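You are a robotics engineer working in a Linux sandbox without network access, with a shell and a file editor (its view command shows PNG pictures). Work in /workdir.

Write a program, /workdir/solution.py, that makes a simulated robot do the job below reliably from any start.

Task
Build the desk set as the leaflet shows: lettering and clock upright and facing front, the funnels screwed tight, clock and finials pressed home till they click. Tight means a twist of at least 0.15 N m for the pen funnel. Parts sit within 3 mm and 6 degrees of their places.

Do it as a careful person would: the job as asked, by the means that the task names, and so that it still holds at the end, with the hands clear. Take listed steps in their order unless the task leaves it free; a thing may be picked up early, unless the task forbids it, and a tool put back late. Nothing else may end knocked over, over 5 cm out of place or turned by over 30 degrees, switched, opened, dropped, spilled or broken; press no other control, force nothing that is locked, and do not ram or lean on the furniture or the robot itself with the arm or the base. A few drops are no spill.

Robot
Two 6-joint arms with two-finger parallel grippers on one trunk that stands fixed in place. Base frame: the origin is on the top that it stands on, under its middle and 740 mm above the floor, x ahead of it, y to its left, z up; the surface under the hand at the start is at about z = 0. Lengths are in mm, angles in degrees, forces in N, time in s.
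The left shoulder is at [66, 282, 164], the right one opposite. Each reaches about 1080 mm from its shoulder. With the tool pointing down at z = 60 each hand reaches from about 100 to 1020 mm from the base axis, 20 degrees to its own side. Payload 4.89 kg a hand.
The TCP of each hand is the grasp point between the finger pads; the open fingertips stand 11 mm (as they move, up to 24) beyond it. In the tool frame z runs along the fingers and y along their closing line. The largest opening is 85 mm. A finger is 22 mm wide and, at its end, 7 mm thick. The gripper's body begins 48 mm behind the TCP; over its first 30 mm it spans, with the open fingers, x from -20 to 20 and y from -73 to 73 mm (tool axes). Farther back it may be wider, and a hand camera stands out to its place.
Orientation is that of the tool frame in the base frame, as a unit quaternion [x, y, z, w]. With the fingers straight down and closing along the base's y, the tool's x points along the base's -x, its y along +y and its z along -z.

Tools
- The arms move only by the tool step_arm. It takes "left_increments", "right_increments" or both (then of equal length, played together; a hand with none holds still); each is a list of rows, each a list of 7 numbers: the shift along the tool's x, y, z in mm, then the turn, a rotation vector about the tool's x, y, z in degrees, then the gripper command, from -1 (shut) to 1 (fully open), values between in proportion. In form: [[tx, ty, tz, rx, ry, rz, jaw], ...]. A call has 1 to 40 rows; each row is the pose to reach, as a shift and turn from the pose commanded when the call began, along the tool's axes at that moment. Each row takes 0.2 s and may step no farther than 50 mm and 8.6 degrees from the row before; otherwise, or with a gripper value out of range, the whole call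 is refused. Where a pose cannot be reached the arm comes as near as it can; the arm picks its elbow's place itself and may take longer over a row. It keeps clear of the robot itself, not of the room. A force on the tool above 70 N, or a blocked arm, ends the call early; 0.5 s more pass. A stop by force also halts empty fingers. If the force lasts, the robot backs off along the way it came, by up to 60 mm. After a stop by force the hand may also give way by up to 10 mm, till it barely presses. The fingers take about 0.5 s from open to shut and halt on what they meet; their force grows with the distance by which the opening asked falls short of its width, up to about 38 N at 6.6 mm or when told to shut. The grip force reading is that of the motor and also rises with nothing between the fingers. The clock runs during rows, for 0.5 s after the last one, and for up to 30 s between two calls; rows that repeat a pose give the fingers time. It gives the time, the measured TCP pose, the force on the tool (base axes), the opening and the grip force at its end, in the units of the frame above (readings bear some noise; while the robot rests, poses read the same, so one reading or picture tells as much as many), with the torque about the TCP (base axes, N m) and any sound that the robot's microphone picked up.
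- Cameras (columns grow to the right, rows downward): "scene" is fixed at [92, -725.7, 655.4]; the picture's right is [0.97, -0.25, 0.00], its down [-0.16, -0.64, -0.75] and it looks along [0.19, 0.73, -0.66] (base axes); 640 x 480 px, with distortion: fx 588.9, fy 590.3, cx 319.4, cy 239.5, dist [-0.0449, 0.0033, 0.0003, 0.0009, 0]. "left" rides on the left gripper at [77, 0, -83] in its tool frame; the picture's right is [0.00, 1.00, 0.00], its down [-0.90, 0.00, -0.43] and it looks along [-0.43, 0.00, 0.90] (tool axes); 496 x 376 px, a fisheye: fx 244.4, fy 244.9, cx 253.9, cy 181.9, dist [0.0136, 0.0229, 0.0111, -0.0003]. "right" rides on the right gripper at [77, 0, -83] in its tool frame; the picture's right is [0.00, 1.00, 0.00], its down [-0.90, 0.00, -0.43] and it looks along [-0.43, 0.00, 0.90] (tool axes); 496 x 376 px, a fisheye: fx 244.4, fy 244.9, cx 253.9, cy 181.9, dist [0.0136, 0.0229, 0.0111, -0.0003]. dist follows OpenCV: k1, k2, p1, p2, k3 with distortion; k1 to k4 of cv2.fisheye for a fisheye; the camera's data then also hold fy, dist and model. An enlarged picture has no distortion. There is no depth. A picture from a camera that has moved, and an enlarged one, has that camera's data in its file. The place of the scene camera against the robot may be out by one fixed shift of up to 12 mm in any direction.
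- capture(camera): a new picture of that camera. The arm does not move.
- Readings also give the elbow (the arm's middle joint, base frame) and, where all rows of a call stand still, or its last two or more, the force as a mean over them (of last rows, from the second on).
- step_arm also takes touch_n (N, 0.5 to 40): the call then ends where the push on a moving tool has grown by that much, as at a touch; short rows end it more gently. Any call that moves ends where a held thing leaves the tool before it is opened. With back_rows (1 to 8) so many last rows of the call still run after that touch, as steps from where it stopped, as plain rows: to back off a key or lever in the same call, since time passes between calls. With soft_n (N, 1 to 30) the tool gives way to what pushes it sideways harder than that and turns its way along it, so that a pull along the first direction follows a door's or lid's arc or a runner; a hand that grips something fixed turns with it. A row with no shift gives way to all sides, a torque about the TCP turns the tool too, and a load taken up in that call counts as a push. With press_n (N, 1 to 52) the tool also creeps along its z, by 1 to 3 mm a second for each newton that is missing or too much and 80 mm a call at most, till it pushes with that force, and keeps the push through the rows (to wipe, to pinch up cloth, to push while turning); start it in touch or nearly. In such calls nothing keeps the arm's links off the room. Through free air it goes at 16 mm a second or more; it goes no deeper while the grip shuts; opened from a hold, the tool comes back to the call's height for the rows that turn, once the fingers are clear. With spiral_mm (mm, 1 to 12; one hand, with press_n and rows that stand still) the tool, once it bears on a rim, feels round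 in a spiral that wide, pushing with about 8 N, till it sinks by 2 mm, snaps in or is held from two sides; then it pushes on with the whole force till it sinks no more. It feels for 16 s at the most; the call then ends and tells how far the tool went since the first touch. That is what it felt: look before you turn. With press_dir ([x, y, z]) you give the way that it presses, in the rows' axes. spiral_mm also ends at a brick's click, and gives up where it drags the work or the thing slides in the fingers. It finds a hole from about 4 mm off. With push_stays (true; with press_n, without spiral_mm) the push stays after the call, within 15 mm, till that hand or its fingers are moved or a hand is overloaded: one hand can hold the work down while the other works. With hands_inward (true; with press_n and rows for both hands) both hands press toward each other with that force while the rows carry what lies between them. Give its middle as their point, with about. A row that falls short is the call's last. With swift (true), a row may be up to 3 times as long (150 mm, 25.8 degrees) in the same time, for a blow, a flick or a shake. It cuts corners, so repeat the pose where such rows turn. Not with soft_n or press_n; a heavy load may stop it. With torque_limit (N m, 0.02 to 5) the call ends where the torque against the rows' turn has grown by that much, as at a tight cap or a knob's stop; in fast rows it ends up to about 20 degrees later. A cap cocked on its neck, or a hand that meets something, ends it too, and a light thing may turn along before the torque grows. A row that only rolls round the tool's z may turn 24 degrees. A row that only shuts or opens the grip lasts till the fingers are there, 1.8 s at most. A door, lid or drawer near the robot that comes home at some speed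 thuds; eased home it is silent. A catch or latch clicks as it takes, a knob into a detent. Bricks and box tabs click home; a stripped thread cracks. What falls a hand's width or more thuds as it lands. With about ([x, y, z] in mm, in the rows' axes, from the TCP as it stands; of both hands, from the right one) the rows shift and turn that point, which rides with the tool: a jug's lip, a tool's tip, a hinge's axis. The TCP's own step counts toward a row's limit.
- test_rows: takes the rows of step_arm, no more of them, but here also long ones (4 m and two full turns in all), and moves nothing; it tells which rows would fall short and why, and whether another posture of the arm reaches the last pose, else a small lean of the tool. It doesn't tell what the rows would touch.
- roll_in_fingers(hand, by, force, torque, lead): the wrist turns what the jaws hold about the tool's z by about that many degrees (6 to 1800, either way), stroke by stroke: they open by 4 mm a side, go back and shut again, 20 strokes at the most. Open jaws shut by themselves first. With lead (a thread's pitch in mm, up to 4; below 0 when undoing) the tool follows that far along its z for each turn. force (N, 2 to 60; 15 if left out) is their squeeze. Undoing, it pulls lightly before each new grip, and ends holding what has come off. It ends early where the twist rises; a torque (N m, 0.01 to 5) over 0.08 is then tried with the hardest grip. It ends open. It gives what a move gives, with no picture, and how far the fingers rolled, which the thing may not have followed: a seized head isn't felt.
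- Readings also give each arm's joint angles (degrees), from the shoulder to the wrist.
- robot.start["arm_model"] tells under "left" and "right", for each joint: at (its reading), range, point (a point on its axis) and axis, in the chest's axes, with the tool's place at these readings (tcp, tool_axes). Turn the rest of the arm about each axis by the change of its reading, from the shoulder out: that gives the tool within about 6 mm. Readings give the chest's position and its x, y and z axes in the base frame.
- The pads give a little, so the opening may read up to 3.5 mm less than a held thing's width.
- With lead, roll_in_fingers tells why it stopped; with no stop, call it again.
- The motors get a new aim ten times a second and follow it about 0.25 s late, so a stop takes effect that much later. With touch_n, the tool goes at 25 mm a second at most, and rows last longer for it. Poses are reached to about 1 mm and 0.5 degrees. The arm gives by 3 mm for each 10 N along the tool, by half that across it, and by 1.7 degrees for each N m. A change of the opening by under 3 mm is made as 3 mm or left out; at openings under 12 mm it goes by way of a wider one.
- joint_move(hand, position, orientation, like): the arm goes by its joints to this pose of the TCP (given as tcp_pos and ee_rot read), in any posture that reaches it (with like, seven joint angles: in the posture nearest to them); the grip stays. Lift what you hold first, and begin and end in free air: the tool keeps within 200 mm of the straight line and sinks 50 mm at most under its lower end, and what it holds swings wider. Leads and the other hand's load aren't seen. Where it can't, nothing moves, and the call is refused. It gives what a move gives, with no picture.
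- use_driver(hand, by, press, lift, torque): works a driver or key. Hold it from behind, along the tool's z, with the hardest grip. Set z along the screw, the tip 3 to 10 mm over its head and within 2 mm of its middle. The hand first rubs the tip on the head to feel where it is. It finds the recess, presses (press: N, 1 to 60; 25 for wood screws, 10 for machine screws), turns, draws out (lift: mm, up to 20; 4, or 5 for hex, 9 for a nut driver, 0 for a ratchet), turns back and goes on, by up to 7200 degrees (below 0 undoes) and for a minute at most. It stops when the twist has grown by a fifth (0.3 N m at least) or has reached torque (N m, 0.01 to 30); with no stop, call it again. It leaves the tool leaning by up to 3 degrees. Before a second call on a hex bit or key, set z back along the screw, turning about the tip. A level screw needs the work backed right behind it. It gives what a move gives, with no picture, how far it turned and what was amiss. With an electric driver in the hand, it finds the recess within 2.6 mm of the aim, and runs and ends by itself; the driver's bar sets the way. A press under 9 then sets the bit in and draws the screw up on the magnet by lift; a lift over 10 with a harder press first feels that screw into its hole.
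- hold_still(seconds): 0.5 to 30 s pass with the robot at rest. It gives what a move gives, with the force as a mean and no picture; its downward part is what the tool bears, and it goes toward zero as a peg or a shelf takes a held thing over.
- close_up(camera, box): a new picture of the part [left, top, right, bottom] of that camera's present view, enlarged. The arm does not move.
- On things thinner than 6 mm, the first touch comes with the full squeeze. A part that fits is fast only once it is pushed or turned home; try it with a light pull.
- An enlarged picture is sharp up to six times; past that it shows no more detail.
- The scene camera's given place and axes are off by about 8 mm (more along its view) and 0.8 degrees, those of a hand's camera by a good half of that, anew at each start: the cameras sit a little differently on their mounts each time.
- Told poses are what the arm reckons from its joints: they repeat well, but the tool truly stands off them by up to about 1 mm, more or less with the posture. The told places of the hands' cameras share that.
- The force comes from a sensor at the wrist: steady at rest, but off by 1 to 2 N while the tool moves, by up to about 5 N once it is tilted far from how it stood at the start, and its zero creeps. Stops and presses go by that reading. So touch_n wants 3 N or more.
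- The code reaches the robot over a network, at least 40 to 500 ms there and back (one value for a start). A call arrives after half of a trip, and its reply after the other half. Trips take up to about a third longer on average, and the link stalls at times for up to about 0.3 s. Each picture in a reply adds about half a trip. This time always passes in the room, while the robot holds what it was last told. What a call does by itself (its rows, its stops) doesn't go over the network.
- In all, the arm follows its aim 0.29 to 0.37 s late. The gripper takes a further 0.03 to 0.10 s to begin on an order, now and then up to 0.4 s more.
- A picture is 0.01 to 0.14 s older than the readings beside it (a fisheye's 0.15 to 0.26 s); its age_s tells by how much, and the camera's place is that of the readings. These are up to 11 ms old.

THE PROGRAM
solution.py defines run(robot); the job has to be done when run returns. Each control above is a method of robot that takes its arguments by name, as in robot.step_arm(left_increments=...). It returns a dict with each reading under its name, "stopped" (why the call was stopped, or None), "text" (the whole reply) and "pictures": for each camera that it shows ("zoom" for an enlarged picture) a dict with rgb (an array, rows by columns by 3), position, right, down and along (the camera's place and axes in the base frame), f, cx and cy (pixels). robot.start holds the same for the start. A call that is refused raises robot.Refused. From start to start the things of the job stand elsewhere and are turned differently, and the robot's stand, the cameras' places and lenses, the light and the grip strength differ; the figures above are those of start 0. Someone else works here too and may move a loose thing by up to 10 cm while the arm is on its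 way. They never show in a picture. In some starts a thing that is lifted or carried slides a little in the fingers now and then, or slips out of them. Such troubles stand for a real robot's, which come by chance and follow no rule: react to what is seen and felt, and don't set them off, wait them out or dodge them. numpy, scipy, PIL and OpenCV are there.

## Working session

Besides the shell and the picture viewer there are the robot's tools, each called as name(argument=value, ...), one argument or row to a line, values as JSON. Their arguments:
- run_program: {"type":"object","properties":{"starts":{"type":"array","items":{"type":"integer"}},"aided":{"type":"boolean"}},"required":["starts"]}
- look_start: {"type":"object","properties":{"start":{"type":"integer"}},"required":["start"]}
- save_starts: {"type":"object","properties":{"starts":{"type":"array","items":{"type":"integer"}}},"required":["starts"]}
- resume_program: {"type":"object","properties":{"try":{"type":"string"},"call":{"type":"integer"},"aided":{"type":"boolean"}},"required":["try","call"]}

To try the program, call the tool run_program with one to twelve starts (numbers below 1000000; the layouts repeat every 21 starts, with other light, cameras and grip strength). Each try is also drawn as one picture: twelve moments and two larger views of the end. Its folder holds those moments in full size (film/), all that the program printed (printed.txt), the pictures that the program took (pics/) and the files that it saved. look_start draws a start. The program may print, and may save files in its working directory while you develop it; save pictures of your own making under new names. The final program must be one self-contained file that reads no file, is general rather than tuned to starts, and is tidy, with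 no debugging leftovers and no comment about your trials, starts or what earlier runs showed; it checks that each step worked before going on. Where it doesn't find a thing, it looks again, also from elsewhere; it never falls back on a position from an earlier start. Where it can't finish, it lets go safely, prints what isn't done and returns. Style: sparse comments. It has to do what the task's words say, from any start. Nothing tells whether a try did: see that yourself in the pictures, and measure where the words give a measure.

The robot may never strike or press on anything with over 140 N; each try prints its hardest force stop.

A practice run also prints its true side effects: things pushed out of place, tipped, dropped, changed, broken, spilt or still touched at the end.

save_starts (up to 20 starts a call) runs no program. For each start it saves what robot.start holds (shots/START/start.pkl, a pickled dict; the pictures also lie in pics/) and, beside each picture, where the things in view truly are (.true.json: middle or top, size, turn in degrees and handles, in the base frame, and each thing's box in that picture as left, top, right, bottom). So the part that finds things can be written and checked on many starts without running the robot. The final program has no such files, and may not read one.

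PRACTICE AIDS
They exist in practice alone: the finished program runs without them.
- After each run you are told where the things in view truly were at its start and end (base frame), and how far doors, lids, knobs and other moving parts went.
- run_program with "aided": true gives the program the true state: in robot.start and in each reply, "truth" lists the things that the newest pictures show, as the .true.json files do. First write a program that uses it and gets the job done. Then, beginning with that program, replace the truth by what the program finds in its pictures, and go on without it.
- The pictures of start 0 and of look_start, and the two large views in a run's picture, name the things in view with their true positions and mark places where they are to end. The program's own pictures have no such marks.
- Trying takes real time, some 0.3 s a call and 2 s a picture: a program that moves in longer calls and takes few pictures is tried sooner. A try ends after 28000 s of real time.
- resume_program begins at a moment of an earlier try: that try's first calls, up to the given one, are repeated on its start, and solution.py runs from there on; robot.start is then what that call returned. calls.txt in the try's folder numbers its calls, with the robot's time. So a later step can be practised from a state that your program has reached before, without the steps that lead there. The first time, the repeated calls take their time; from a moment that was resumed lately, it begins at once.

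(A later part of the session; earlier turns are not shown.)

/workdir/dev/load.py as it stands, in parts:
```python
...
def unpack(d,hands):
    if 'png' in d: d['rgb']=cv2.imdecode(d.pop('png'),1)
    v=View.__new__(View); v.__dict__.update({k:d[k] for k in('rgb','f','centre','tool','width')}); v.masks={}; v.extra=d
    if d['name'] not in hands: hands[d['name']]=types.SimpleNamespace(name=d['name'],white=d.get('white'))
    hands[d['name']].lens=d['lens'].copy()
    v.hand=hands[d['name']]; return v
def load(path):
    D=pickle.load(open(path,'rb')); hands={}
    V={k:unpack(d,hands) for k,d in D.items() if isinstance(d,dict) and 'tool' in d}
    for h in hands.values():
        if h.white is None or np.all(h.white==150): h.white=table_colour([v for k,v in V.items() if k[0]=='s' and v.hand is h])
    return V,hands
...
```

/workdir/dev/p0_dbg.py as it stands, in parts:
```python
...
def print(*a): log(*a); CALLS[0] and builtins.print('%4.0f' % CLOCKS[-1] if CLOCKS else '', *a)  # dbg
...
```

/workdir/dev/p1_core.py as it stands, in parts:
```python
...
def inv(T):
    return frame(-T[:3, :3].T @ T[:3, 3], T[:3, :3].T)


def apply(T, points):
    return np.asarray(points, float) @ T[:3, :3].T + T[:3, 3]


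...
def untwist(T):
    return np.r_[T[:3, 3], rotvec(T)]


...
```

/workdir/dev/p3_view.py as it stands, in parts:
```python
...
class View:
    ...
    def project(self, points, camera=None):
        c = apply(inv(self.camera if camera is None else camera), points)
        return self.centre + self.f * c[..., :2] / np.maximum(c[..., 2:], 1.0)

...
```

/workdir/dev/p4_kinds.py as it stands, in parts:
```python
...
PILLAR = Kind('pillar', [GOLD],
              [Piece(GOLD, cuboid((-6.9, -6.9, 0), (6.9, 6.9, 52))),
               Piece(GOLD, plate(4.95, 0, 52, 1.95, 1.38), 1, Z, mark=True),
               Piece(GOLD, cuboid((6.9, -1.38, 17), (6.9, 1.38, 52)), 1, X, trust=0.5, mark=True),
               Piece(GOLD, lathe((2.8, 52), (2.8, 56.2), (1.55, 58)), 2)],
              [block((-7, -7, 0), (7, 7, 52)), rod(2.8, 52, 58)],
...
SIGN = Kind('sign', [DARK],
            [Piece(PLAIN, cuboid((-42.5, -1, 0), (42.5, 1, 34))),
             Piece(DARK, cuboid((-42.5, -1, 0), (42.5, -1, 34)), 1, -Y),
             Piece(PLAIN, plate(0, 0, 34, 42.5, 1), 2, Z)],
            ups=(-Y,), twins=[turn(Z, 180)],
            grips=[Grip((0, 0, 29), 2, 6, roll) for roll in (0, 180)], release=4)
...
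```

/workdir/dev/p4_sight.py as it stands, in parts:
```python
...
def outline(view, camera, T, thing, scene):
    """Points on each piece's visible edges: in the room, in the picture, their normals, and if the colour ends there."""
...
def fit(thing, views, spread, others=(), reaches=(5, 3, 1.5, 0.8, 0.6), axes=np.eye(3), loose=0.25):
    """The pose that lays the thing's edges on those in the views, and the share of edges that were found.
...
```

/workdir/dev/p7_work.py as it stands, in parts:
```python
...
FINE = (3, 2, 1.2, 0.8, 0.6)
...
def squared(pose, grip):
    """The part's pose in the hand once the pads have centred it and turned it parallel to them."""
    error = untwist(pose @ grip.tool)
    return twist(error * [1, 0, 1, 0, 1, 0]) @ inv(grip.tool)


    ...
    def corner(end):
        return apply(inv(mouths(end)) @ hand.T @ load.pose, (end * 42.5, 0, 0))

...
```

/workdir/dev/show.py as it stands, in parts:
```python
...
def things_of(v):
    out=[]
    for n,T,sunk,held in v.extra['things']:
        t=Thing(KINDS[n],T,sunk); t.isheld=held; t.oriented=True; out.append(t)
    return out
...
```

View /tmp/o.png

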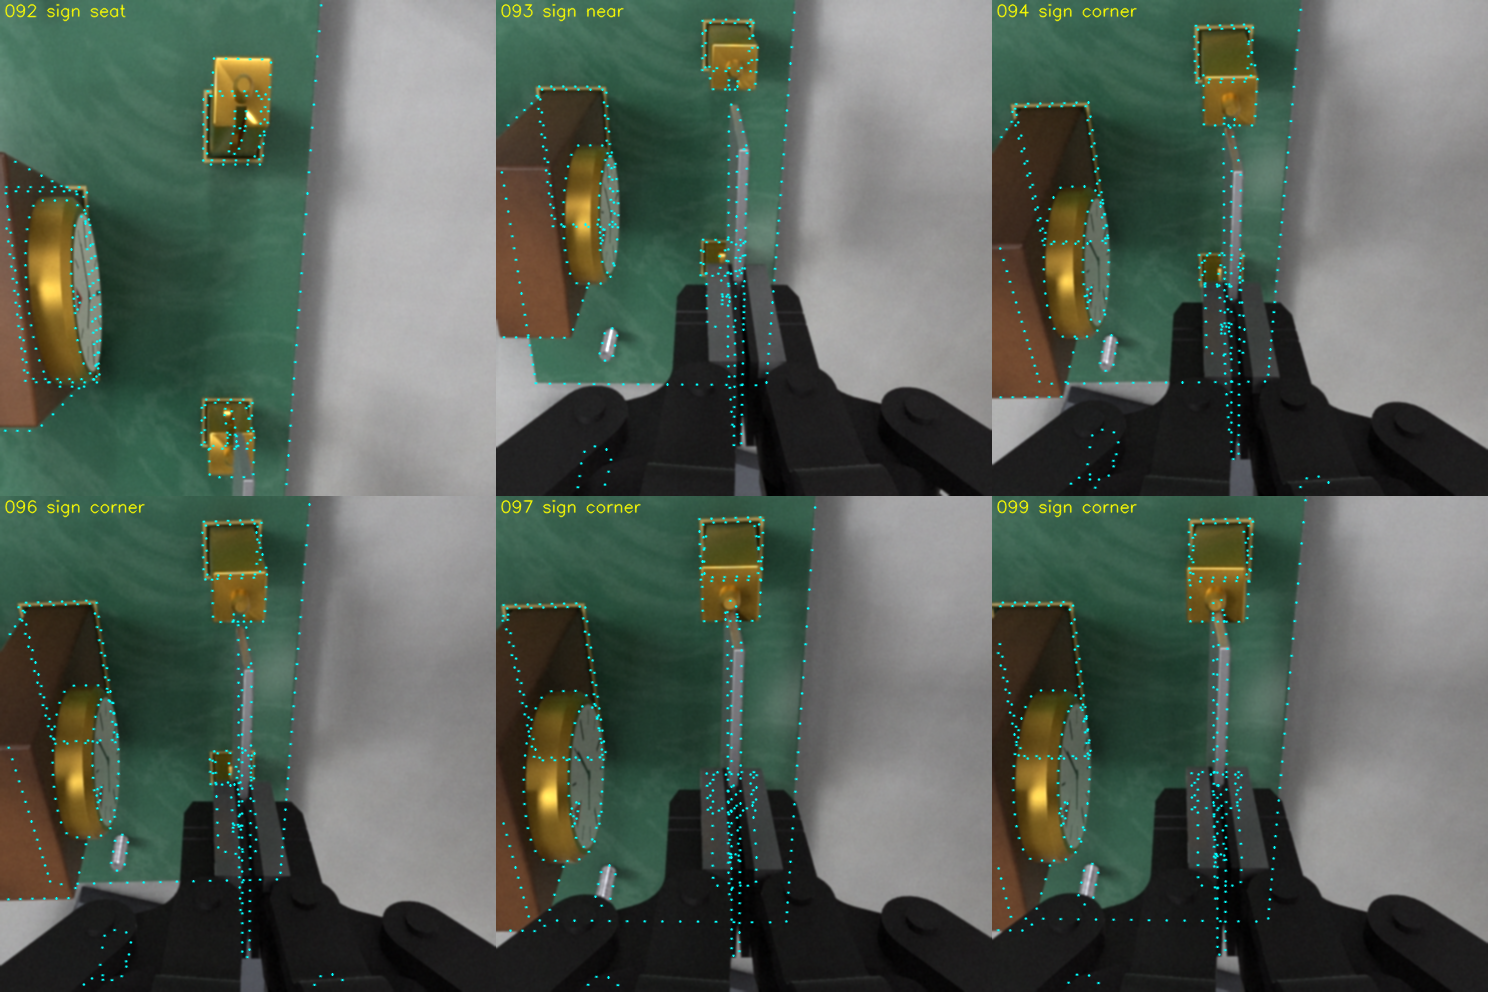

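```bash
cd /workdir && cat > /tmp/t4.py <<'E'
from show import *
V,H=load('runs/038_start15/x.pkl'); ks=list(V)
ims=[]
for k in (93,99,114,115,116,119):
    v=V[ks[k]]; ts=[t for t in things_of(v) if t.kind in (PILLAR,SIGN)]
    im=np.ascontiguousarray(np.uint8(np.clip(v.balanced*170,0,255)))
    s=2; im=cv2.resize(im,None,fx=s,fy=s,interpolation=cv2.INTER_CUBIC)
    for t in ts:
        for piece,P,at,n,_ in outline(v,v.camera,t.T,t,(np.zeros((496,496),np.uint8),)*2):
            for a in at[::2]: cv2.circle(im,np.int32(((a+.5)*s-.5)*8).tolist(),6,(0,255,255) if t.kind is PILLAR else (255,0,0),-1,cv2.LINE_AA,3)
    c=int(np.mean([v.project(t.middle)[0] for t in ts])*s); ims.append(im[:,c-125:c+125])
cv2.imwrite('/tmp/o.png',np.hstack(ims)[...,::-1])
E
./py /tmp/t4.py
```

```text
(no output)
```

View /tmp/o.png

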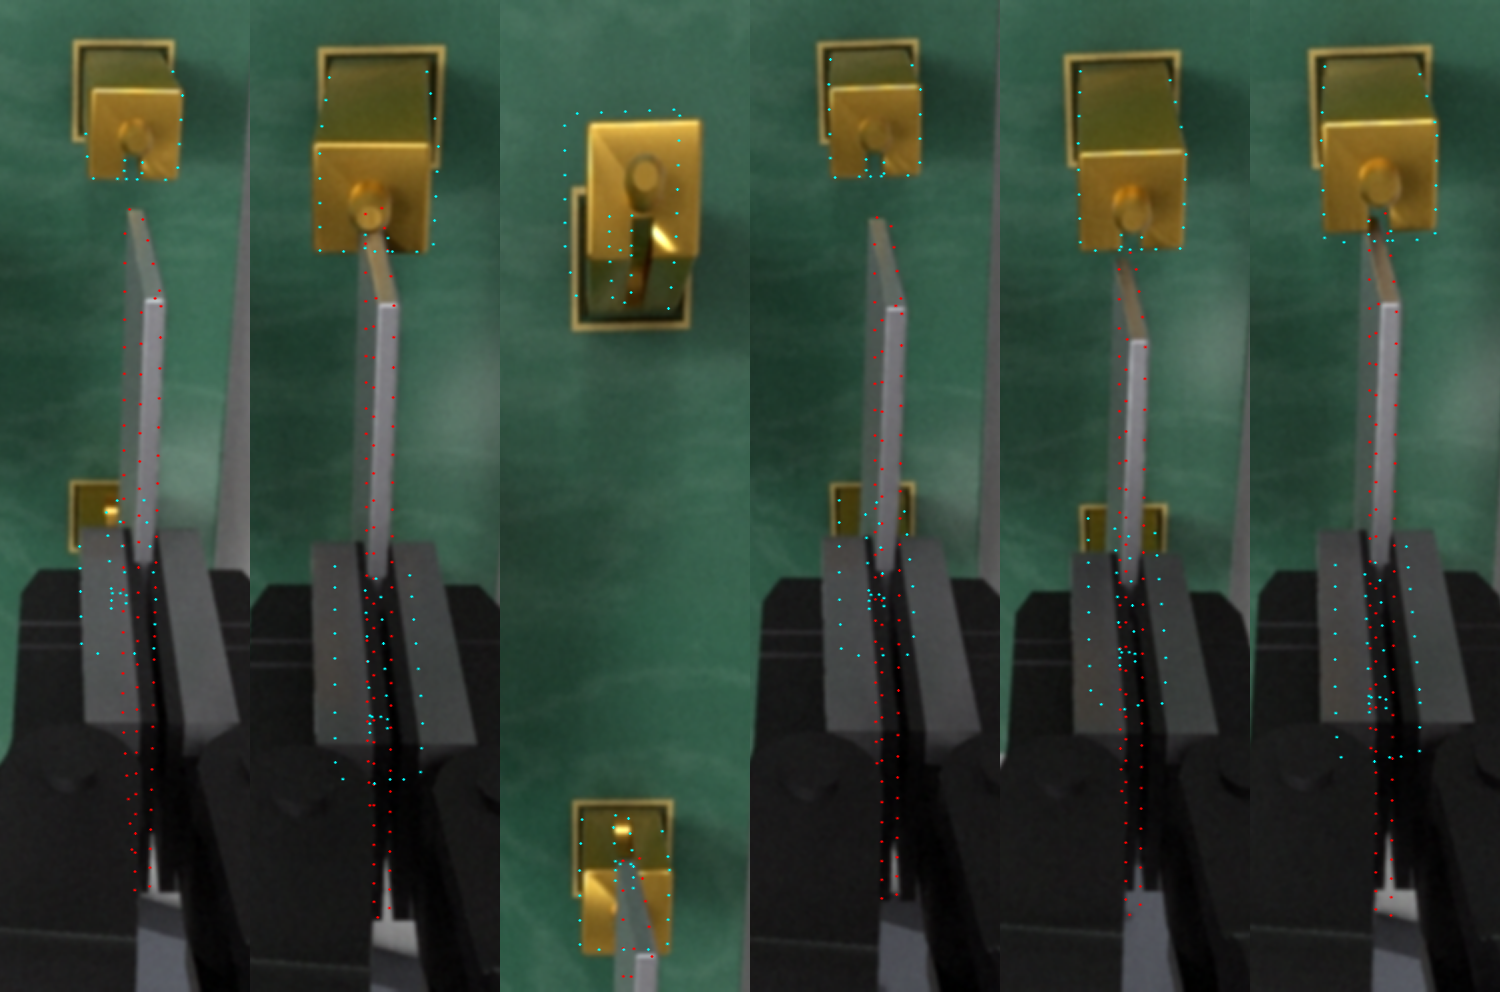

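```bash
cd /workdir && for d in runs/02[7-9]* runs/03[1-8]*; do f=$d/log.txt; [ -f $f ] || f=$d/printed.txt; if grep -q "held sign" $f; then echo "== $d $(grep -h ' sign .* cost' $f | head -1 | cut -c1-20) $(grep -h ' lens ' $f | tail -2 | sed 's/.*lens \([a-z]*\) 6 \(\[[^]]*\]\).*/\1\2/' | tr '\n' ' ')"; awk '/held sign/{p=1} /finial/{if(p)exit} p' $f | grep -E " load |dip |gauge|down|Trying" | head -9 | cut -c1-110; fi; done 2>/dev/null | head -170
```

```text
== runs/027_start0  333 sign left cost  left[ 0.43 -5.42 -7.44 -0.75 -0.1  -0.24] right[ 1.01 -0.01  5.28  0.11  0.   -0.59] 
 352   load [-0.11  0.1  -0.71  0.02  0.71  0.15] share 0.95 2.0
 354   load [-0.17  0.    0.44 -0.07 -0.79 -0.04] share 0.94 2.0
 356   load [-0.08 -0.   -0.15  0.   -0.31  0.04] share 0.91 2.0
 358   load [ 0.03  0.02 -0.35 -0.01  0.76 -0.01] share 0.96 2.0
 360   load [-0.01 -0.    0.41  0.13 -0.05 -0.01] share 0.95 2.0
 363   dip None [-41.07  -0.66  -4.06] [-0.4  0.1  0.1] [ 0.01 -0.07  0.02]
 366   load [-0.16 -0.06 -0.43  0.14 -0.25  0.05] share 0.92 2.0
 369   dip None [42.02  0.13 -3.25] [-0.2 -0.5  0.7] [ 0.07 -0.05  0.02]
 374   down None [-0.2  -0.08 -0.65 -0.14  0.31  0.07] [-0.5 -0.3  3.2]
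== runs/027_start1  447 sign right cost left[-0.8   0.21 -0.38  0.11  0.12 -0.2 ] right[-2.2  -2.26  0.83  0.47 -0.13  0.54] 
 465   load [ 0.18  0.32 -2.34 -0.39 -2.64  0.74] share 0.83 2.0
 467   load [ 0.09 -0.01 -0.02 -0.02  0.03  0.12] share 0.79 2.0
 469   load [ 0.08 -0.03 -0.26  0.12  0.09 -0.16] share 0.81 2.0
 471   load [ 0.16  0.09 -0.1  -0.28  0.1   0.06] share 0.89 2.0
 474   load [ 0.13 -0.04 -0.24  0.14  0.21 -0.11] share 0.90 2.0
 477   dip None [41.35  0.22 -4.28] [-0.6  0.1  0.7] [-0.03 -0.07  0.  ]
 480   load [-0.16  0.01 -0.98 -0.25 -1.03  0.26] share 0.88 2.0
 484   dip None [-42.55   0.22  -3.54] [-0.1  0.2  0.1] [-0.01 -0.02  0.01]
 488   down stopped in row 12 (right hand): the force on the tool changed by as much as was asked; the command
== runs/028_start14  351 sign left cost  left[ 1.07  0.11  2.3   0.14 -0.02 -0.3 ] right[ 1.96 -0.42 10.11 -0.01  0.32  0.13] 
 370   load [-0.05  0.05  0.22  0.16 -0.21  0.11] share 0.88 1.9
 372   load [-0.12  0.01  0.58 -0.13  0.22 -0.04] share 0.89 1.9
 375   dip None [-40.91   0.22  -3.71] [-0.1 -0.1 -0.6] [ 0.02 -0.01  0.01]
 378   load [ 0.11 -0.02 -0.45  0.25 -0.1  -0.  ] share 0.84 1.9
 381   dip None [41.93  0.33 -4.1 ] [-0.1 -0.2  0.2] [ 0.01 -0.04 -0.01]
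 386   down None [-0.12  0.44 -0.17 -0.19  0.43  0.39] [ 0.2 -0.4 -0.1]
== runs/028_start2  520 sign left cost  left[-1.44  1.24  5.77  0.09  0.31  0.14] right[ 3.27 -1.05 -3.95 -0.15 -0.51  0.41] 
 541   load [-0.26 -0.01 -0.52 -0.11  0.23 -0.15] share 0.85 2.2
 544   load [-0.18  0.   -0.14  0.02  0.48 -0.12] share 0.85 2.2
 548   dip None [41.55  0.24 -3.62] [ 0.6 -0.8  0.2] [ 0.15  0.07 -0.02]
 551   load [-0.01  0.05  0.88 -0.14  0.56  0.08] share 0.84 2.2
 554   load [ 0.14  0.02 -1.06 -0.06 -0.38 -0.07] share 0.89 2.2
 558   dip None [-41.55  -0.57  -3.72] [ 0.9 -0.3  0.3] [ 0.1   0.12 -0.01]
 563   down None [-0.28  0.06 -1.08 -0.14  0.33  0.09] [1.  1.3 3.2]
== runs/028_start5  431 sign right cost left[ 2.45  1.62 -7.34 -0.34 -0.27 -0.05] right[-0.48 -2.77 -9.69 -0.46 -0.21  0.61] 
 452   load [-0.19 -0.24 -0.15 -0.2  -0.02 -0.11] share 0.84 2.1
 455   load [-0.16 -0.08  0.16  0.03 -0.15  0.08] share 0.83 2.1
 457   load [-0.04 -0.05  0.1   0.13  0.07  0.03] share 0.87 2.1
 460   load [ 0.07 -0.06 -0.03  0.03  0.01  0.08] share 0.87 2.1
 462   load [-0.1   0.02  0.03  0.02 -0.09 -0.05] share 0.86 2.1
 466   dip None [-41.02   0.08  -3.16] [-0.4  0.2  0.8] [ 0.01 -0.04  0.05]
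 469   load [ 0.02 -0.05  0.2  -0.08 -0.02  0.09] share 0.77 2.1
 473   dip None [42.2  -0.44 -3.79] [-0.5 -0.3  0.7] [ 0.03 -0.04  0.04]
 478   down None [-0.2  -0.24 -0.12  0.1   0.06  0.09] [-1.6  0.3  0.9]
== runs/028_start8  478 sign left cost  left[ 0.94 -0.96 -1.31  0.68 -0.22  0.04] right[ 2.01 -1.43  1.15 -0.14 -0.57  0.25] 
 505   load [ 0.12  0.26  0.68  0.12 -0.48  0.21] share 0.89 2.0
 507   load [ 0.16  0.07 -0.16  0.09  0.17 -0.06] share 0.85 2.0
 511   dip None [41.37 -0.1  -3.3 ] [0.9 0.2 0.3] [-0.04  0.11 -0.01]
 514   load [-0.2   0.05  0.11 -0.32 -0.23 -0.02] share 0.84 2.0
 516   load [-0.21  0.04  0.21 -0.09 -0.24 -0.05] share 0.82 2.0
 519   load [-0.1   0.02  0.16 -0.02 -0.07 -0.01] share 0.85 2.0
 522   dip None [-42.18   0.57  -3.7 ] [ 1.2 -0.4  0.1] [-0.03  0.16  0.  ]
 527   down None [-1.64  0.32 -0.13  0.15  0.29 -0.41] [ 0.9 -1.8  1.1]
== runs/029_start10  429 sign left cost  left[-0.71  2.36 -3.28 -0.04  0.21 -0.22] right[-2.75  1.05 -3.95 -0.28 -0.06  0.03] 
 447   load [-0.39  0.27 -0.36  0.2   0.42 -0.27] share 0.85 2.1
 449   load [ 0.04  0.04 -0.18  0.03 -0.09 -0.01] share 0.91 2.1
 452   dip None [-41.42  -0.01  -3.83] [-0.4 -0.7  0.3] [0.11 0.   0.05]
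 456   load [-0.09  0.02  0.35 -0.03  0.11 -0.08] share 0.90 2.1
 458   load [-0.07 -0.    0.09  0.08 -0.02 -0.02] share 0.91 2.1
 460   load [ 0.05 -0.03 -0.01  0.02  0.06  0.02] share 0.87 2.1
 462   load [ 0.05  0.02 -0.04 -0.01  0.05  0.02] share 0.92 2.1
 464   dip None [41.47 -0.3  -3.5 ] [-0.2  0.2 -0.5] [-0.05  0.01  0.01]
 470   down None [-0.42 -0.4  -0.46  1.15  0.21 -0.53] [-0.7 -0.7  1.3]
== runs/029_start11  396 sign right cost left[-1.57  4.27  6.13  0.25  0.21 -0.54] right[-2.75  3.01 10.66 -0.22  0.17 -0.25] 
 416   load [-0.15  0.27 -3.77 -0.45 -0.15  0.36] share 0.86 2.0
 418   load [ 0.18  0.04 -0.22 -0.19  0.27 -0.03] share 0.91 2.0
 421   load [ 0.2  -0.02 -0.29 -0.03  0.27 -0.02] share 0.92 2.0
 425   dip None [-41.16   0.13  -3.75] [ 0.5 -0.1 -0.1] [ 0.    0.07 -0.02]
 428   load [-0.1   0.03  0.08 -0.07 -0.19  0.01] share 0.90 2.0
 430   load [-0.1   0.06  0.16 -0.13 -0.14 -0.  ] share 0.91 2.0
 434   dip None [41.99  0.09 -3.82] [-0.3  0.   0.3] [ 0.   -0.06  0.  ]
 439   down stopped in row 13 (right hand): the force on the tool changed by as much as was asked; the command
== runs/029_start4  384 sign right cost left[ 3.    2.7  -2.84  0.18 -0.23 -0.21] right[ 0.74 -2.78  6.04  0.23 -0.24  0.16] 
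 402   load [ 0.1   0.11  0.69 -0.04 -0.93  0.27] share 1.00 2.2
 404   load [ 0.12  0.04 -0.19 -0.04  0.15 -0.  ] share 0.95 2.2
 407   dip None [41.36  0.01 -3.36] [-0.4  0.4 -0.5] [-0.07 -0.07  0.01]
 410   load [-0.33 -0.    0.38  0.01 -0.32  0.03] share 0.96 2.2
 412   load [-0.31 -0.02  0.33  0.06 -0.35  0.  ] share 0.98 2.2
 414   load [-0.22  0.02  0.3  -0.02 -0.2  -0.03] share 0.97 2.2
 416   load [-0.08 -0.02  0.12 -0.04 -0.08  0.01] share 0.97 2.2
 418   dip stopped in row 7 (right hand): the force on the tool changed by as much as was asked; the commanded
 420   load [ 0.01  0.01  0.19 -0.01  2.75 -0.02] share 0.98 2.2
== runs/029_start5  382 sign right cost left[ 2.44  1.89 -7.69 -0.33 -0.27  0.02] right[-0.44 -3.02 -9.17 -0.46 -0.23  0.56] 
 403   load [-0.1  -0.23 -0.01 -0.18  0.09 -0.13] share 0.88 2.1
 406   load [-0.14 -0.08  0.18  0.11 -0.05  0.01] share 0.89 2.1
 408   load [-0.07 -0.06  0.1   0.08 -0.05  0.06] share 0.87 2.1
 410   load [ 0.08 -0.03 -0.04  0.01  0.06  0.1 ] share 0.85 2.1
 413   load [-0.1  -0.03  0.08  0.08 -0.12  0.  ] share 0.86 2.1
 416   dip None [-41.11   0.2   -3.47] [-0.6  0.   0.8] [ 0.04 -0.05  0.03]
 420   load [ 0.05 -0.02 -0.   -0.    0.05  0.04] share 0.82 2.1
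 423   load [ 0.05 -0.01  0.01 -0.06  0.04 -0.01] share 0.83 2.1
 425   load [ 0.07  0.01 -0.15  0.06  0.2  -0.01] share 0.81 2.1
== runs/029_start7  394 sign right cost left[ 2.95  0.88 -5.66  0.29 -0.06 -0.44] right[-2.11  4.    0.66  0.03 -0.03  0.33] 
 415   load [-0.15  0.27  0.12 -0.03  0.6  -0.22] share 0.72 2.0
 418   load [ 0.26  0.06  0.09  0.03  0.59 -0.09] share 0.72 2.0
 421   load [ 0.13  0.07 -0.27  0.02  0.16 -0.05] share 0.70 2.0
 424   load [-0.22  0.01  0.02 -0.04 -0.39  0.04] share 0.75 2.0
 426   load [-0.23  0.01  0.3   0.08 -0.3  -0.02] share 0.78 2.0
 430   dip None [-40.78   0.05  -3.36] [-0.1  0.2  0.9] [ 0.03 -0.03 -0.01]
 433   load [-0.04  0.09 -0.24 -0.32 -0.19 -0.11] share 0.77 2.0
 436   load [ 0.11  0.06  0.93 -0.09  0.78 -0.05] share 0.75 2.0
 439   load [ 0.05 -0.04 -1.47 -0.12 -0.9   0.03] share 0.72 2.0
== runs/031_start12  441 sign right cost left[ 0.21 -5.03 -3.56 -0.27 -0.21  0.32] right[-3.16  0.01  1.44 -0.45  0.06  0.72] 
 463   load [ 0.18 -0.07 -0.48 -0.66 -0.04  0.47] share 0.88 2.0
 465   load [ 0.22 -0.08 -2.42  0.02 -1.68  0.1 ] share 0.92 2.0
 468   load [ 0.34 -0.07 -0.71  0.09  0.28 -0.01] share 0.89 2.0
 469   load [ 0.22  0.02 -0.26 -0.17  0.38 -0.03] share 0.90 2.0
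 473   dip None [41.01 -0.23 -4.28] [-0.3 -0.4  0.4] [ 0.08 -0.04  0.01]
 484   dip stopped in row 15  [-41.12  -0.06  -1.43] [-0.1  0.   0.1] [ 0.   -0.02  0.01]
 490   dip stopped in row 12  [-42.71   0.25  -1.76] [-0.2  0.1  0.5] [0.01 0.02 0.  ]
 499   dip None [-41.98  -1.12  -2.13] [-0.6  0.5  3.3] [-0.1   0.03  0.  ]
 500   down [  1.09  -0.33 -32.22  -0.06  -0.92  -0.29] [ 0.1  0.  -0.4]
== runs/031_start4  338 sign right cost left[ 2.93  2.75 -3.29  0.14 -0.27 -0.07] right[ 0.88 -2.65  6.    0.25 -0.26  0.15] 
 356   load [ 0.29  0.18  0.93 -0.03 -0.9   0.27] share 0.93 2.2
 358   load [ 0.11  0.01 -0.36 -0.03  0.02  0.01] share 0.95 2.2
 360   load [ 0.24  0.02 -0.32  0.04  0.31 -0.01] share 0.95 2.2
 362   load [ 0.2   0.02 -0.37  0.01  0.24 -0.01] share 0.91 2.2
 365   dip None [41.37  1.14 -3.79] [-0.8  0.   0.1] [ 0.   -0.09  0.  ]
 374   dip None [-41.42  -0.54  -3.44] [0.  1.1 0.1] [-0.18 -0.03  0.  ]
 378   down [-0.24 -0.05  0.36  0.25 -0.07  0.13] [-0.1  0.6  0.6]
== runs/031_start7  405 sign right cost left[ 2.9   0.84 -5.62  0.28  0.01 -0.58] right[-1.91  4.    0.86 -0.01 -0.09  0.3 ] 
 426   load [-0.27 -0.01 -0.11  0.06  0.61  0.51] share 0.62 2.0
 429   load [-0.09  0.14  0.04  0.13  0.08 -0.3 ] share 0.68 2.0
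 434   dip None [-40.73   0.16  -4.15] [-0.5  0.   1.1] [ 0.04 -0.1   0.  ]
 442   dip None [41.55  0.05 -3.12] [ 0.1 -0.1  0.7] [ 0.01 -0.02 -0.01]
 447   down [ 0.19  0.59 -0.49 -0.05  0.16  0.06] [ 1.3 -0.7  1.2]
== runs/032_start12  
 464   load [ 2.33 -0.38 -8.13 -0.39 -1.59  0.58] share 0.91 2.0
 468   load [ 0.13 -0.03 -0.13 -0.11  0.25  0.04] share 0.89 2.0
 470   load [ 0.1   0.1   0.9  -0.25  1.21 -0.14] share 0.93 2.0
 472   dip stopped in row 6 ( [41.95 -0.22  1.15] [0.1 0.1 1.3] [0.04 0.03 0.01]
 474   load [ 0.3  -0.01  0.39  0.22  1.37 -0.04] share 0.91 2.0
 476   load [ 0.38  0.   -0.52  0.05  0.58 -0.12] share 0.95 2.0
 480   dip stopped in row 13  [41.89  0.61 -1.89] [0.  0.1 1. ] [-0.03  0.01 -0.02]
 481   load [ 0.16 -0.01 -0.27  0.01  0.1   0.01] share 0.88 2.0
 483   load [-0.11 -0.01  0.12 -0.03 -0.27  0.05] share 0.90 2.0
== runs/033_start12  
 463   load [ 0.09 -0.02 -0.   -0.05  0.    0.42] shares [0.86 0.77] 2.0
 472   gauge -0.49107799938223096
 475   load [ 0.27 -0.   -0.   -0.05  0.01  0.01] shares [0.8  0.72] 2.0
 478   dip None [41.21 -0.39 -3.08] [-0.4 -0.2  0.9] [ 0.08 -0.02  0.02]
 486   dip None [-41.83  -0.46  -3.57] [-0.4 -0.6  0.4] [ 0.08 -0.04 -0.01]
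 491   down [ 0.01 -0.27 -0.52  0.4   0.15  0.13] [-0.1 -0.6  0.8]
== runs/034_start15  595 sign right cost left[-2.02 -2.32  2.04 -0.22  0.08  0.4 ] right[ -9.37   0.21 -10.21   0.07  -0.47  -0.06] 
 619   load [ 0.05  0.73 -0.    0.04  0.01 -0.51] shares [0.62 0.48] 2.0
 629 Trying again: the sign does not meet the pin.
 634   load [ 0.51  0.24  0.    0.01  0.   -0.42] shares [0.63 0.53] 2.0
 644 Trying again: the sign does not meet the pin.
 649   load [-0.13  0.13 -0.   -0.02  0.   -0.19] shares [0.65 0.55] 2.0
 659 Trying again: the sign does not meet the pin.
 664   load [ 0.19  0.08 -0.   -0.02 -0.   -0.15] shares [0.56 0.48 0.51] 2.0
 675 Trying again: the sign does not meet the pin.
 679   load [ 0.59  0.01  0.   -0.02  0.01 -0.07] shares [0.56 0.49 0.46] 2.0
== runs/034_start17  533 sign left cost  left[-0.44  0.11  0.85  0.47 -0.49  0.07] right[ 3.78 -3.37  4.02 -0.19  0.13 -0.38] 
 557   load [-0.01  0.32 -0.    0.01 -0.   -0.21] shares [0.86 0.79] 2.0
 566   gauge -0.3629365786726373
 570   load [-0.04  0.06  0.    0.01 -0.   -0.14] shares [0.91 0.83] 2.0
 573   load [-0.02 -0.    0.    0.01 -0.   -0.  ] shares [0.88 0.8 ] 2.0
 576   load [ 0.01  0.   -0.    0.    0.    0.02] shares [0.86 0.78] 2.0
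 580   dip None [-41.91  -0.16  -3.28] [0.1 0.2 0.2] [-0.04  0.   -0.02]
 594   dip None [42.26 -0.37 -3.66] [ 0.   0.6 -0.2] [-0.11 -0.04 -0.01]
 600   down [ 0.5  -0.28 -0.48 -0.13 -0.02  0.18] [2.  0.3 1.2]
== runs/038_start13  408 sign left cost  left[-0.44  0.89 -6.07  0.15  0.02 -0.08] right[-0.07  0.4  -2.65 -0.26 -0.11  0.21] 
 428   load [-0.12  0.38  0.   -0.01  0.01  0.02] shares [0.93 0.87] 2.1
 437   gauge -0.3259824625896659
 441   load [-0.05  0.09  0.    0.03  0.   -0.17] shares [0.91 0.81] 2.1
 443   load [ 0.02 -0.02  0.    0.02  0.    0.02] shares [0.9  0.81] 2.1
 445   load [ 0.    0.02  0.    0.03 -0.   -0.06] shares [0.9  0.81] 2.1
 448   dip None [40.75 -0.3  -2.4 ] [-0.2  0.1 -0.3] [0.   0.02 0.02]
```

```bash
cd /workdir && cat dev/p3_view.py; cat > /tmp/t5.py <<'E'
from show import *
V,H=load('runs/038_start15/x.pkl'); ks=list(V)
ims=[]
for k in (93,94,115):
  v=V[ks[k]]; t=[t for t in things_of(v) if t.kind is SIGN][0]
  pose=inv(v.tool)@t.T; g=min(SIGN.grips,key=lambda g:np.abs(untwist(pose@g.tool)).sum())
  print(untwist(pose@g.tool))
  for T in (v.tool@squared(pose,g),t.T):
    im=np.ascontiguousarray(np.uint8(np.clip(v.balanced*170,0,255)))
    s=4; im=cv2.resize(im,None,fx=s,fy=s,interpolation=cv2.INTER_CUBIC)
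    for piece,P,at,n,_ in outline(v,v.camera,T,t,(np.zeros((496,496),np.uint8),)*2):
        for a in at: cv2.circle(im,np.int32(((a+.5)*s-.5)*8).tolist(),8,(255,0,0),-1,cv2.LINE_AA,3)
    c=(v.project(apply(T,[(42.5,0,0),(-42.5,0,0)])))*s; c=c[np.argmin(c[:,1])].astype(int)
    ims.append(im[c[1]-60:c[1]+900,c[0]-110:c[0]+140])
cv2.imwrite('/tmp/o.png',np.hstack(ims)[...,::-1])
E
./py /tmp/t5.py
```

```text
# ---------------------------------------------------------------- pictures

PLAIN, GOLD, WOOD, RED, GREEN, DARK, PALE, SLATE = range(8)


def ramp(value, low, high):
    return np.clip((value - low) / (high - low), 0, 1)


def table_colour(views):
    """The colour of the bare table, which fills most of these views."""
    pixels = np.vstack([v.rgb[::6, ::6].reshape(-1, 3) for v in views]).astype(float) + 1
    light = pixels.sum(1)
    pixels = pixels[light > np.percentile(light, 45)]
    return np.median(pixels / pixels[:, 1:2], axis=0) * np.median(pixels[:, 1])


class View:
    """An enlarged, undistorted picture with the pose of the tool that took it."""

    def __init__(self, picture, hand):
        self.rgb, self.f = picture['rgb'], picture['f']
        self.centre = np.array([picture['cx'], picture['cy']])
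        axes = Rotation.from_matrix(np.c_[picture['right'], picture['down'], picture['along']]).as_matrix()
        told = frame(picture['position'], axes)
        hand.mounts.append(untwist(inv(hand.T @ LENS) @ told))
        self.tool = told @ inv(LENS @ twist(np.mean(hand.mounts[:18], axis=0)))
        self.hand, self.width = hand, hand.width
        self.masks = {}

    @property
    def camera(self):
        return self.tool @ self.hand.lens

    def project(self, points, camera=None):
        c = apply(inv(self.camera if camera is None else camera), points)
        return self.centre + self.f * c[..., :2] / np.maximum(c[..., 2:], 1.0)

    def rays(self, uv):
        d = (np.asarray(uv, float) - self.centre) / self.f
        return unit(np.concatenate([d, np.ones(d.shape[:-1] + (1,))], -1) @ self.camera[:3, :3].T)

    def on_level(self, uv, z):
        d, o = self.rays(uv), self.camera[:3, 3]
        return o + d * (z - o[2]) / np.minimum(d[..., 2:], -1e-3)

    def scale(self, point):
        """Pixels to the millimetre at this point."""
        return self.f / max(apply(inv(self.camera), point)[2], 20)

    def shows(self, point, margin=0):
        uv = self.project(point)
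        return np.all((uv > margin) & (uv < np.array(self.rgb.shape[1::-1]) - margin))

    @property
    def balanced(self):
        if 'rgb' not in self.masks:
            self.masks['rgb'] = cv2.GaussianBlur(self.rgb / self.hand.white, (0, 0), 0.8).astype(np.float32)
        return self.masks['rgb']

    def mask(self, colour):
        """How much each pixel looks like this colour, from 0 to 255."""
        if colour not in self.masks:
            r, g, b = np.moveaxis(self.balanced + 0.05, 2, 0)
            warm, yellow, light = np.log(r / g), np.log(g / b), np.maximum(r, g) - 0.05
            gold = ramp(yellow - 1.3 * np.maximum(np.abs(warm - 0.07) - 0.07, 0), 0.07, 0.22)
            soft = {GOLD: gold,
                    WOOD: ramp(warm, 0.06, 0.17) * ramp(yellow, 0.01, 0.08) * (1 - gold),
                    RED: ramp(warm - yellow, 0.3, 0.65),
                    GREEN: ramp(-warm, 0.08, 0.24) * ramp(yellow, -0.02, 0.06),
                    DARK: ramp(-np.log(light + 0.02), 0.95, 1.35) * ramp(np.abs(warm), 0.3, 0.15),
                    PALE: ramp(np.minimum(g, b), 0.55, 0.95) * ramp(yellow, 0.3, 0.15),
                    SLATE: ramp(-yellow, 0.025, 0.065) * ramp(light, 0.95, 0.75) * ramp(np.abs(warm), 0.2, 0.12)}
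            self.masks.update({k: np.uint8(255 * m) for k, m in soft.items()})
        return self.masks[colour]

    @property
    def fingers(self):
        if 'fingers' not in self.masks:
            self.masks['fingers'] = cover = np.zeros(self.rgb.shape[:2], np.uint8)
            spheres = carried(self.tool, finger_beads(self.width))
            for uv, bead in zip(self.project(spheres[:, :3]), spheres):
                cv2.circle(cover, np.int32(uv).tolist(), int((bead[3] + 1.2) * self.scale(bead[:3])), 1, -1)
        return self.masks['fingers']


def snap(hand, points=None, box=None):
    """Takes a close-up that holds all the points, or the given box of the hand camera's picture."""
    optics = hand.optics
    rows, columns = optics['rgb'].shape[:2]
    if box is None:
        c = apply(inv(hand.T @ hand.lens), points)
        angle = np.arctan2(np.hypot(c[:, 0], c[:, 1]), c[:, 2])
        angle = angle * (1 + sum(k * angle ** (2 * i + 2) for i, k in enumerate(optics['dist'])))
        uv = [optics['cx'], optics['cy']] + optics['f'] * angle[:, None] * unit(c[:, :2])
        half = min(max(np.ptp(uv, axis=0).max() / 2, 36), rows / 2 - 1)
        middle = np.clip((uv.min(0) + uv.max(0)) / 2, half, [columns - 1 - half, rows - 1 - half])
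        box = np.r_[middle - half, middle + half]
    picture = hand.robot.close_up(camera=hand.name, box=[int(v) for v in box])['pictures']['zoom']
    return View(picture, hand)
 [ 0.97  0.54  0.01 -0.01  0.06 -1.17]
 [ 0.93  0.84  0.   -0.03  0.05 -1.79]
 [ 1.07  0.44  0.01 -1.91 -0.02 -1.73]
```

View /tmp/o.png

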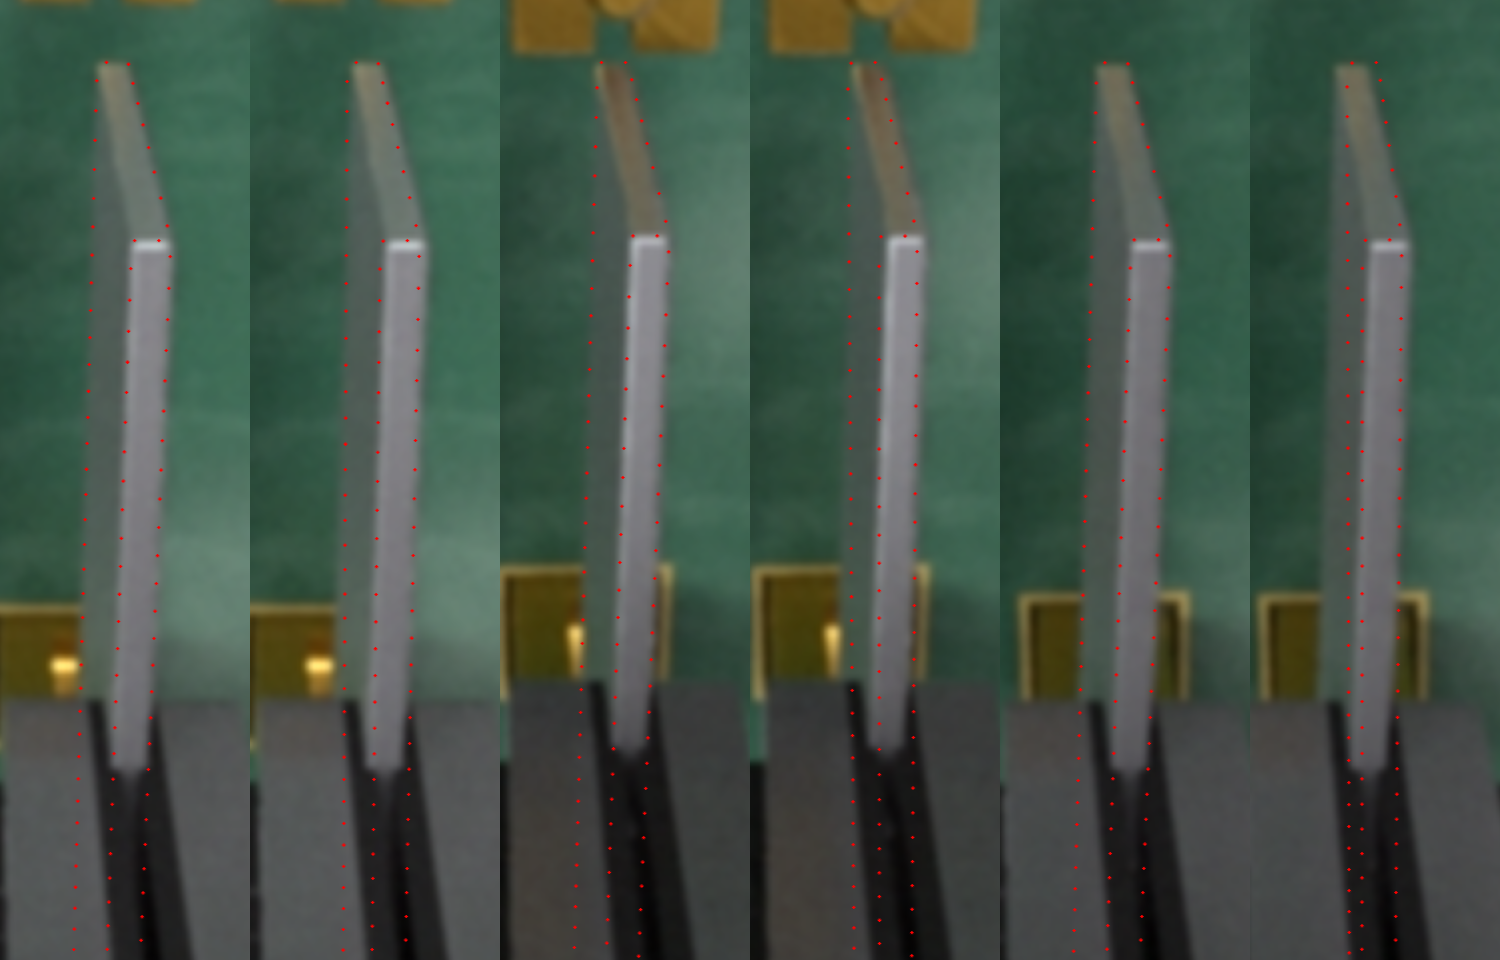

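```bash
cd /workdir && cat > /tmp/t6.py <<'E'
from show import *
import os
for r in sorted(glob.glob('runs/02[7-9]*')+glob.glob('runs/03[1-8]*')):
    if not os.path.exists(r+'/x.pkl'): continue
    D=pickle.load(open(r+'/x.pkl','rb')); ks=[k for k in D if 'sign near' in k or 'sign corner' in k][:2]
    for k in ks:
        v=unpack(D[k],{}); t=[t for t in things_of(v) if t.kind is SIGN][0]
        pose=inv(v.tool)@t.T; g=min(SIGN.grips,key=lambda g:np.abs(untwist(pose@g.tool)).sum())
        o=[]
        for masked in (0,1):
            t.T=v.tool@squared(pose,g)
            t.holder=types.SimpleNamespace(held=types.SimpleNamespace(point=g.point,pose=inv(v.tool)@t.T))
            if not masked: v.hand.held=t.holder.held; t.holder=v.hand
            T,sh=fit(t,[v],(0.8,0.4,0.003,0.05,0.1,2),(),FINE,v.tool[:3,:3])
            e=untwist(inv(v.tool)@T@g.tool); corner=apply(inv(v.tool)@T,[(42.5,0,0),(-42.5,0,0)]); corner=corner[np.argmax(corner[:,0])]
            o.append('y %5.2f yaw %5.2f cy %5.2f sh %.2f'%(e[1],e[5],corner[1],sh))
        print(r[5:],k[:11],' | '.join(o))
E
./py /tmp/t6.py
```

```text
 027_start0 032 sign ne y  0.11 yaw  0.14 cy  0.21 sh 0.95 | y -0.00 yaw  0.30 cy  0.22 sh 1.00
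 027_start0 033 sign co y  0.07 yaw  0.14 cy  0.17 sh 0.94 | y  0.13 yaw  0.05 cy  0.17 sh 1.00
 027_start1 037 sign ne y  0.27 yaw  0.80 cy  0.85 sh 0.82 | y  0.50 yaw  0.42 cy  0.83 sh 0.78
 027_start1 038 sign co y  0.31 yaw  0.67 cy  0.79 sh 0.77 | y  0.90 yaw -0.35 cy  0.68 sh 0.89
 028_start14 050 sign ne y  0.09 yaw  0.09 cy  0.16 sh 0.87 | y  0.16 yaw -0.02 cy  0.14 sh 1.00
 028_start14 051 sign co y  0.07 yaw  0.07 cy  0.12 sh 0.88 | y  0.06 yaw  0.06 cy  0.11 sh 1.00
 028_start2 075 sign ne y -0.03 yaw -0.15 cy -0.14 sh 0.84 | y -0.16 yaw  0.11 cy -0.08 sh 1.00
 028_start2 076 sign co y -0.04 yaw -0.26 cy -0.23 sh 0.83 | y -0.08 yaw -0.17 cy -0.21 sh 1.00
 028_start5 054 sign ne y -0.36 yaw  0.01 cy -0.36 sh 0.81 | y -0.31 yaw -0.06 cy -0.35 sh 1.00
 028_start5 055 sign co y -0.34 yaw -0.05 cy -0.37 sh 0.81 | y -0.27 yaw -0.15 cy -0.38 sh 1.00
 028_start8 073 sign ne y  0.34 yaw  0.15 cy  0.45 sh 0.88 | y  0.29 yaw  0.23 cy  0.46 sh 1.00
 028_start8 074 sign co y  0.33 yaw  0.18 cy  0.46 sh 0.85 | y  0.12 yaw  0.50 cy  0.48 sh 1.00
 029_start10 054 sign ne y  0.36 yaw -0.30 cy  0.13 sh 0.81 | y  0.31 yaw -0.23 cy  0.13 sh 1.00
 029_start10 055 sign co y  0.34 yaw -0.26 cy  0.14 sh 0.81 | y  0.40 yaw -0.35 cy  0.14 sh 1.00
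 029_start11 050 sign ne y  0.20 yaw  0.36 cy  0.49 sh 0.82 | y  0.86 yaw -0.61 cy  0.46 sh 0.98
 029_start11 051 sign co y  0.19 yaw  0.33 cy  0.46 sh 0.82 | y  0.79 yaw -0.54 cy  0.43 sh 0.91
 029_start4 067 sign ne y  0.12 yaw  0.27 cy  0.32 sh 1.00 | y  0.06 yaw  0.34 cy  0.32 sh 1.00
 029_start4 068 sign co y  0.14 yaw  0.28 cy  0.34 sh 0.95 | y  0.17 yaw  0.20 cy  0.33 sh 1.00
 029_start5 050 sign ne y -0.33 yaw -0.06 cy -0.37 sh 0.85 | y -0.33 yaw -0.05 cy -0.36 sh 1.00
 029_start5 051 sign co y -0.33 yaw -0.11 cy -0.41 sh 0.87 | y -0.30 yaw -0.15 cy -0.42 sh 1.00
 029_start7 050 sign ne y  0.32 yaw -0.28 cy  0.12 sh 0.70 | y  0.07 yaw  0.21 cy  0.22 sh 1.00
 029_start7 051 sign co y  0.26 yaw -0.21 cy  0.10 sh 0.71 | y -0.07 yaw  0.36 cy  0.21 sh 0.95
 031_start12 075 sign ne y -0.08 yaw  0.41 cy  0.24 sh 0.83 | y  0.60 yaw -0.65 cy  0.15 sh 0.95
 031_start12 076 sign co y -0.08 yaw  0.45 cy  0.26 sh 0.81 | y  0.74 yaw -0.87 cy  0.15 sh 0.95
 031_start4 051 sign ne y  0.19 yaw  0.28 cy  0.40 sh 0.92 | y  0.15 yaw  0.34 cy  0.40 sh 1.00
 031_start4 052 sign co y  0.18 yaw  0.29 cy  0.40 sh 0.94 | y  0.16 yaw  0.33 cy  0.40 sh 1.00
 031_start7 050 sign ne y  0.31 yaw -0.12 cy  0.22 sh 0.74 | y  0.17 yaw  0.20 cy  0.31 sh 1.00
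 031_start7 051 sign co y  0.33 yaw -0.10 cy  0.25 sh 0.72 | y  0.37 yaw -0.13 cy  0.26 sh 1.00
 032_start12 002 sign ne y -0.31 yaw  0.46 cy  0.05 sh 0.82 | y  0.34 yaw -0.59 cy -0.06 sh 0.98
 032_start12 003 sign co y -0.24 yaw  0.35 cy  0.04 sh 0.84 | y  0.50 yaw -0.84 cy -0.10 sh 0.94
 033_start12 001 sign ne y -0.03 yaw  0.43 cy  0.31 sh 0.87 | y  0.73 yaw -0.78 cy  0.18 sh 0.97
 033_start12 002 sign co y -0.05 yaw  0.41 cy  0.27 sh 0.79 | y  0.82 yaw -0.98 cy  0.10 sh 0.91
 034_start15 128 sign ne y  0.84 yaw -0.60 cy  0.38 sh 0.63 | y  0.30 yaw  0.66 cy  0.76 sh 0.81
 034_start15 130 sign ne y  0.80 yaw -0.58 cy  0.36 sh 0.64 | y  0.33 yaw  0.53 cy  0.70 sh 0.79
 034_start17 059 sign ne y  0.36 yaw -0.25 cy  0.18 sh 0.87 | y  0.37 yaw -0.23 cy  0.19 sh 1.00
 034_start17 060 sign co y  0.34 yaw -0.30 cy  0.11 sh 0.88 | y  0.40 yaw -0.38 cy  0.11 sh 1.00
 038_start13 051 sign ne y  0.42 yaw -0.02 cy  0.41 sh 0.92 | y  0.19 yaw  0.40 cy  0.49 sh 1.00
 038_start13 052 sign co y  0.44 yaw -0.13 cy  0.33 sh 0.91 | y  0.63 yaw -0.46 cy  0.27 sh 0.98
 038_start15 093 sign ne y  0.63 yaw -1.30 cy -0.33 sh 0.69 | y -0.19 yaw  0.30 cy  0.03 sh 0.98
 038_start15 094 sign co y  0.61 yaw -1.33 cy -0.38 sh 0.66 | y -0.12 yaw  0.11 cy -0.04 sh 0.98
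 038_start24 059 sign ne y  0.32 yaw -0.15 cy  0.22 sh 0.77 | y  0.11 yaw  0.24 cy  0.29 sh 1.00
 038_start24 060 sign co y  0.36 yaw -0.18 cy  0.23 sh 0.83 | y  0.23 yaw  0.07 cy  0.27 sh 1.00
```

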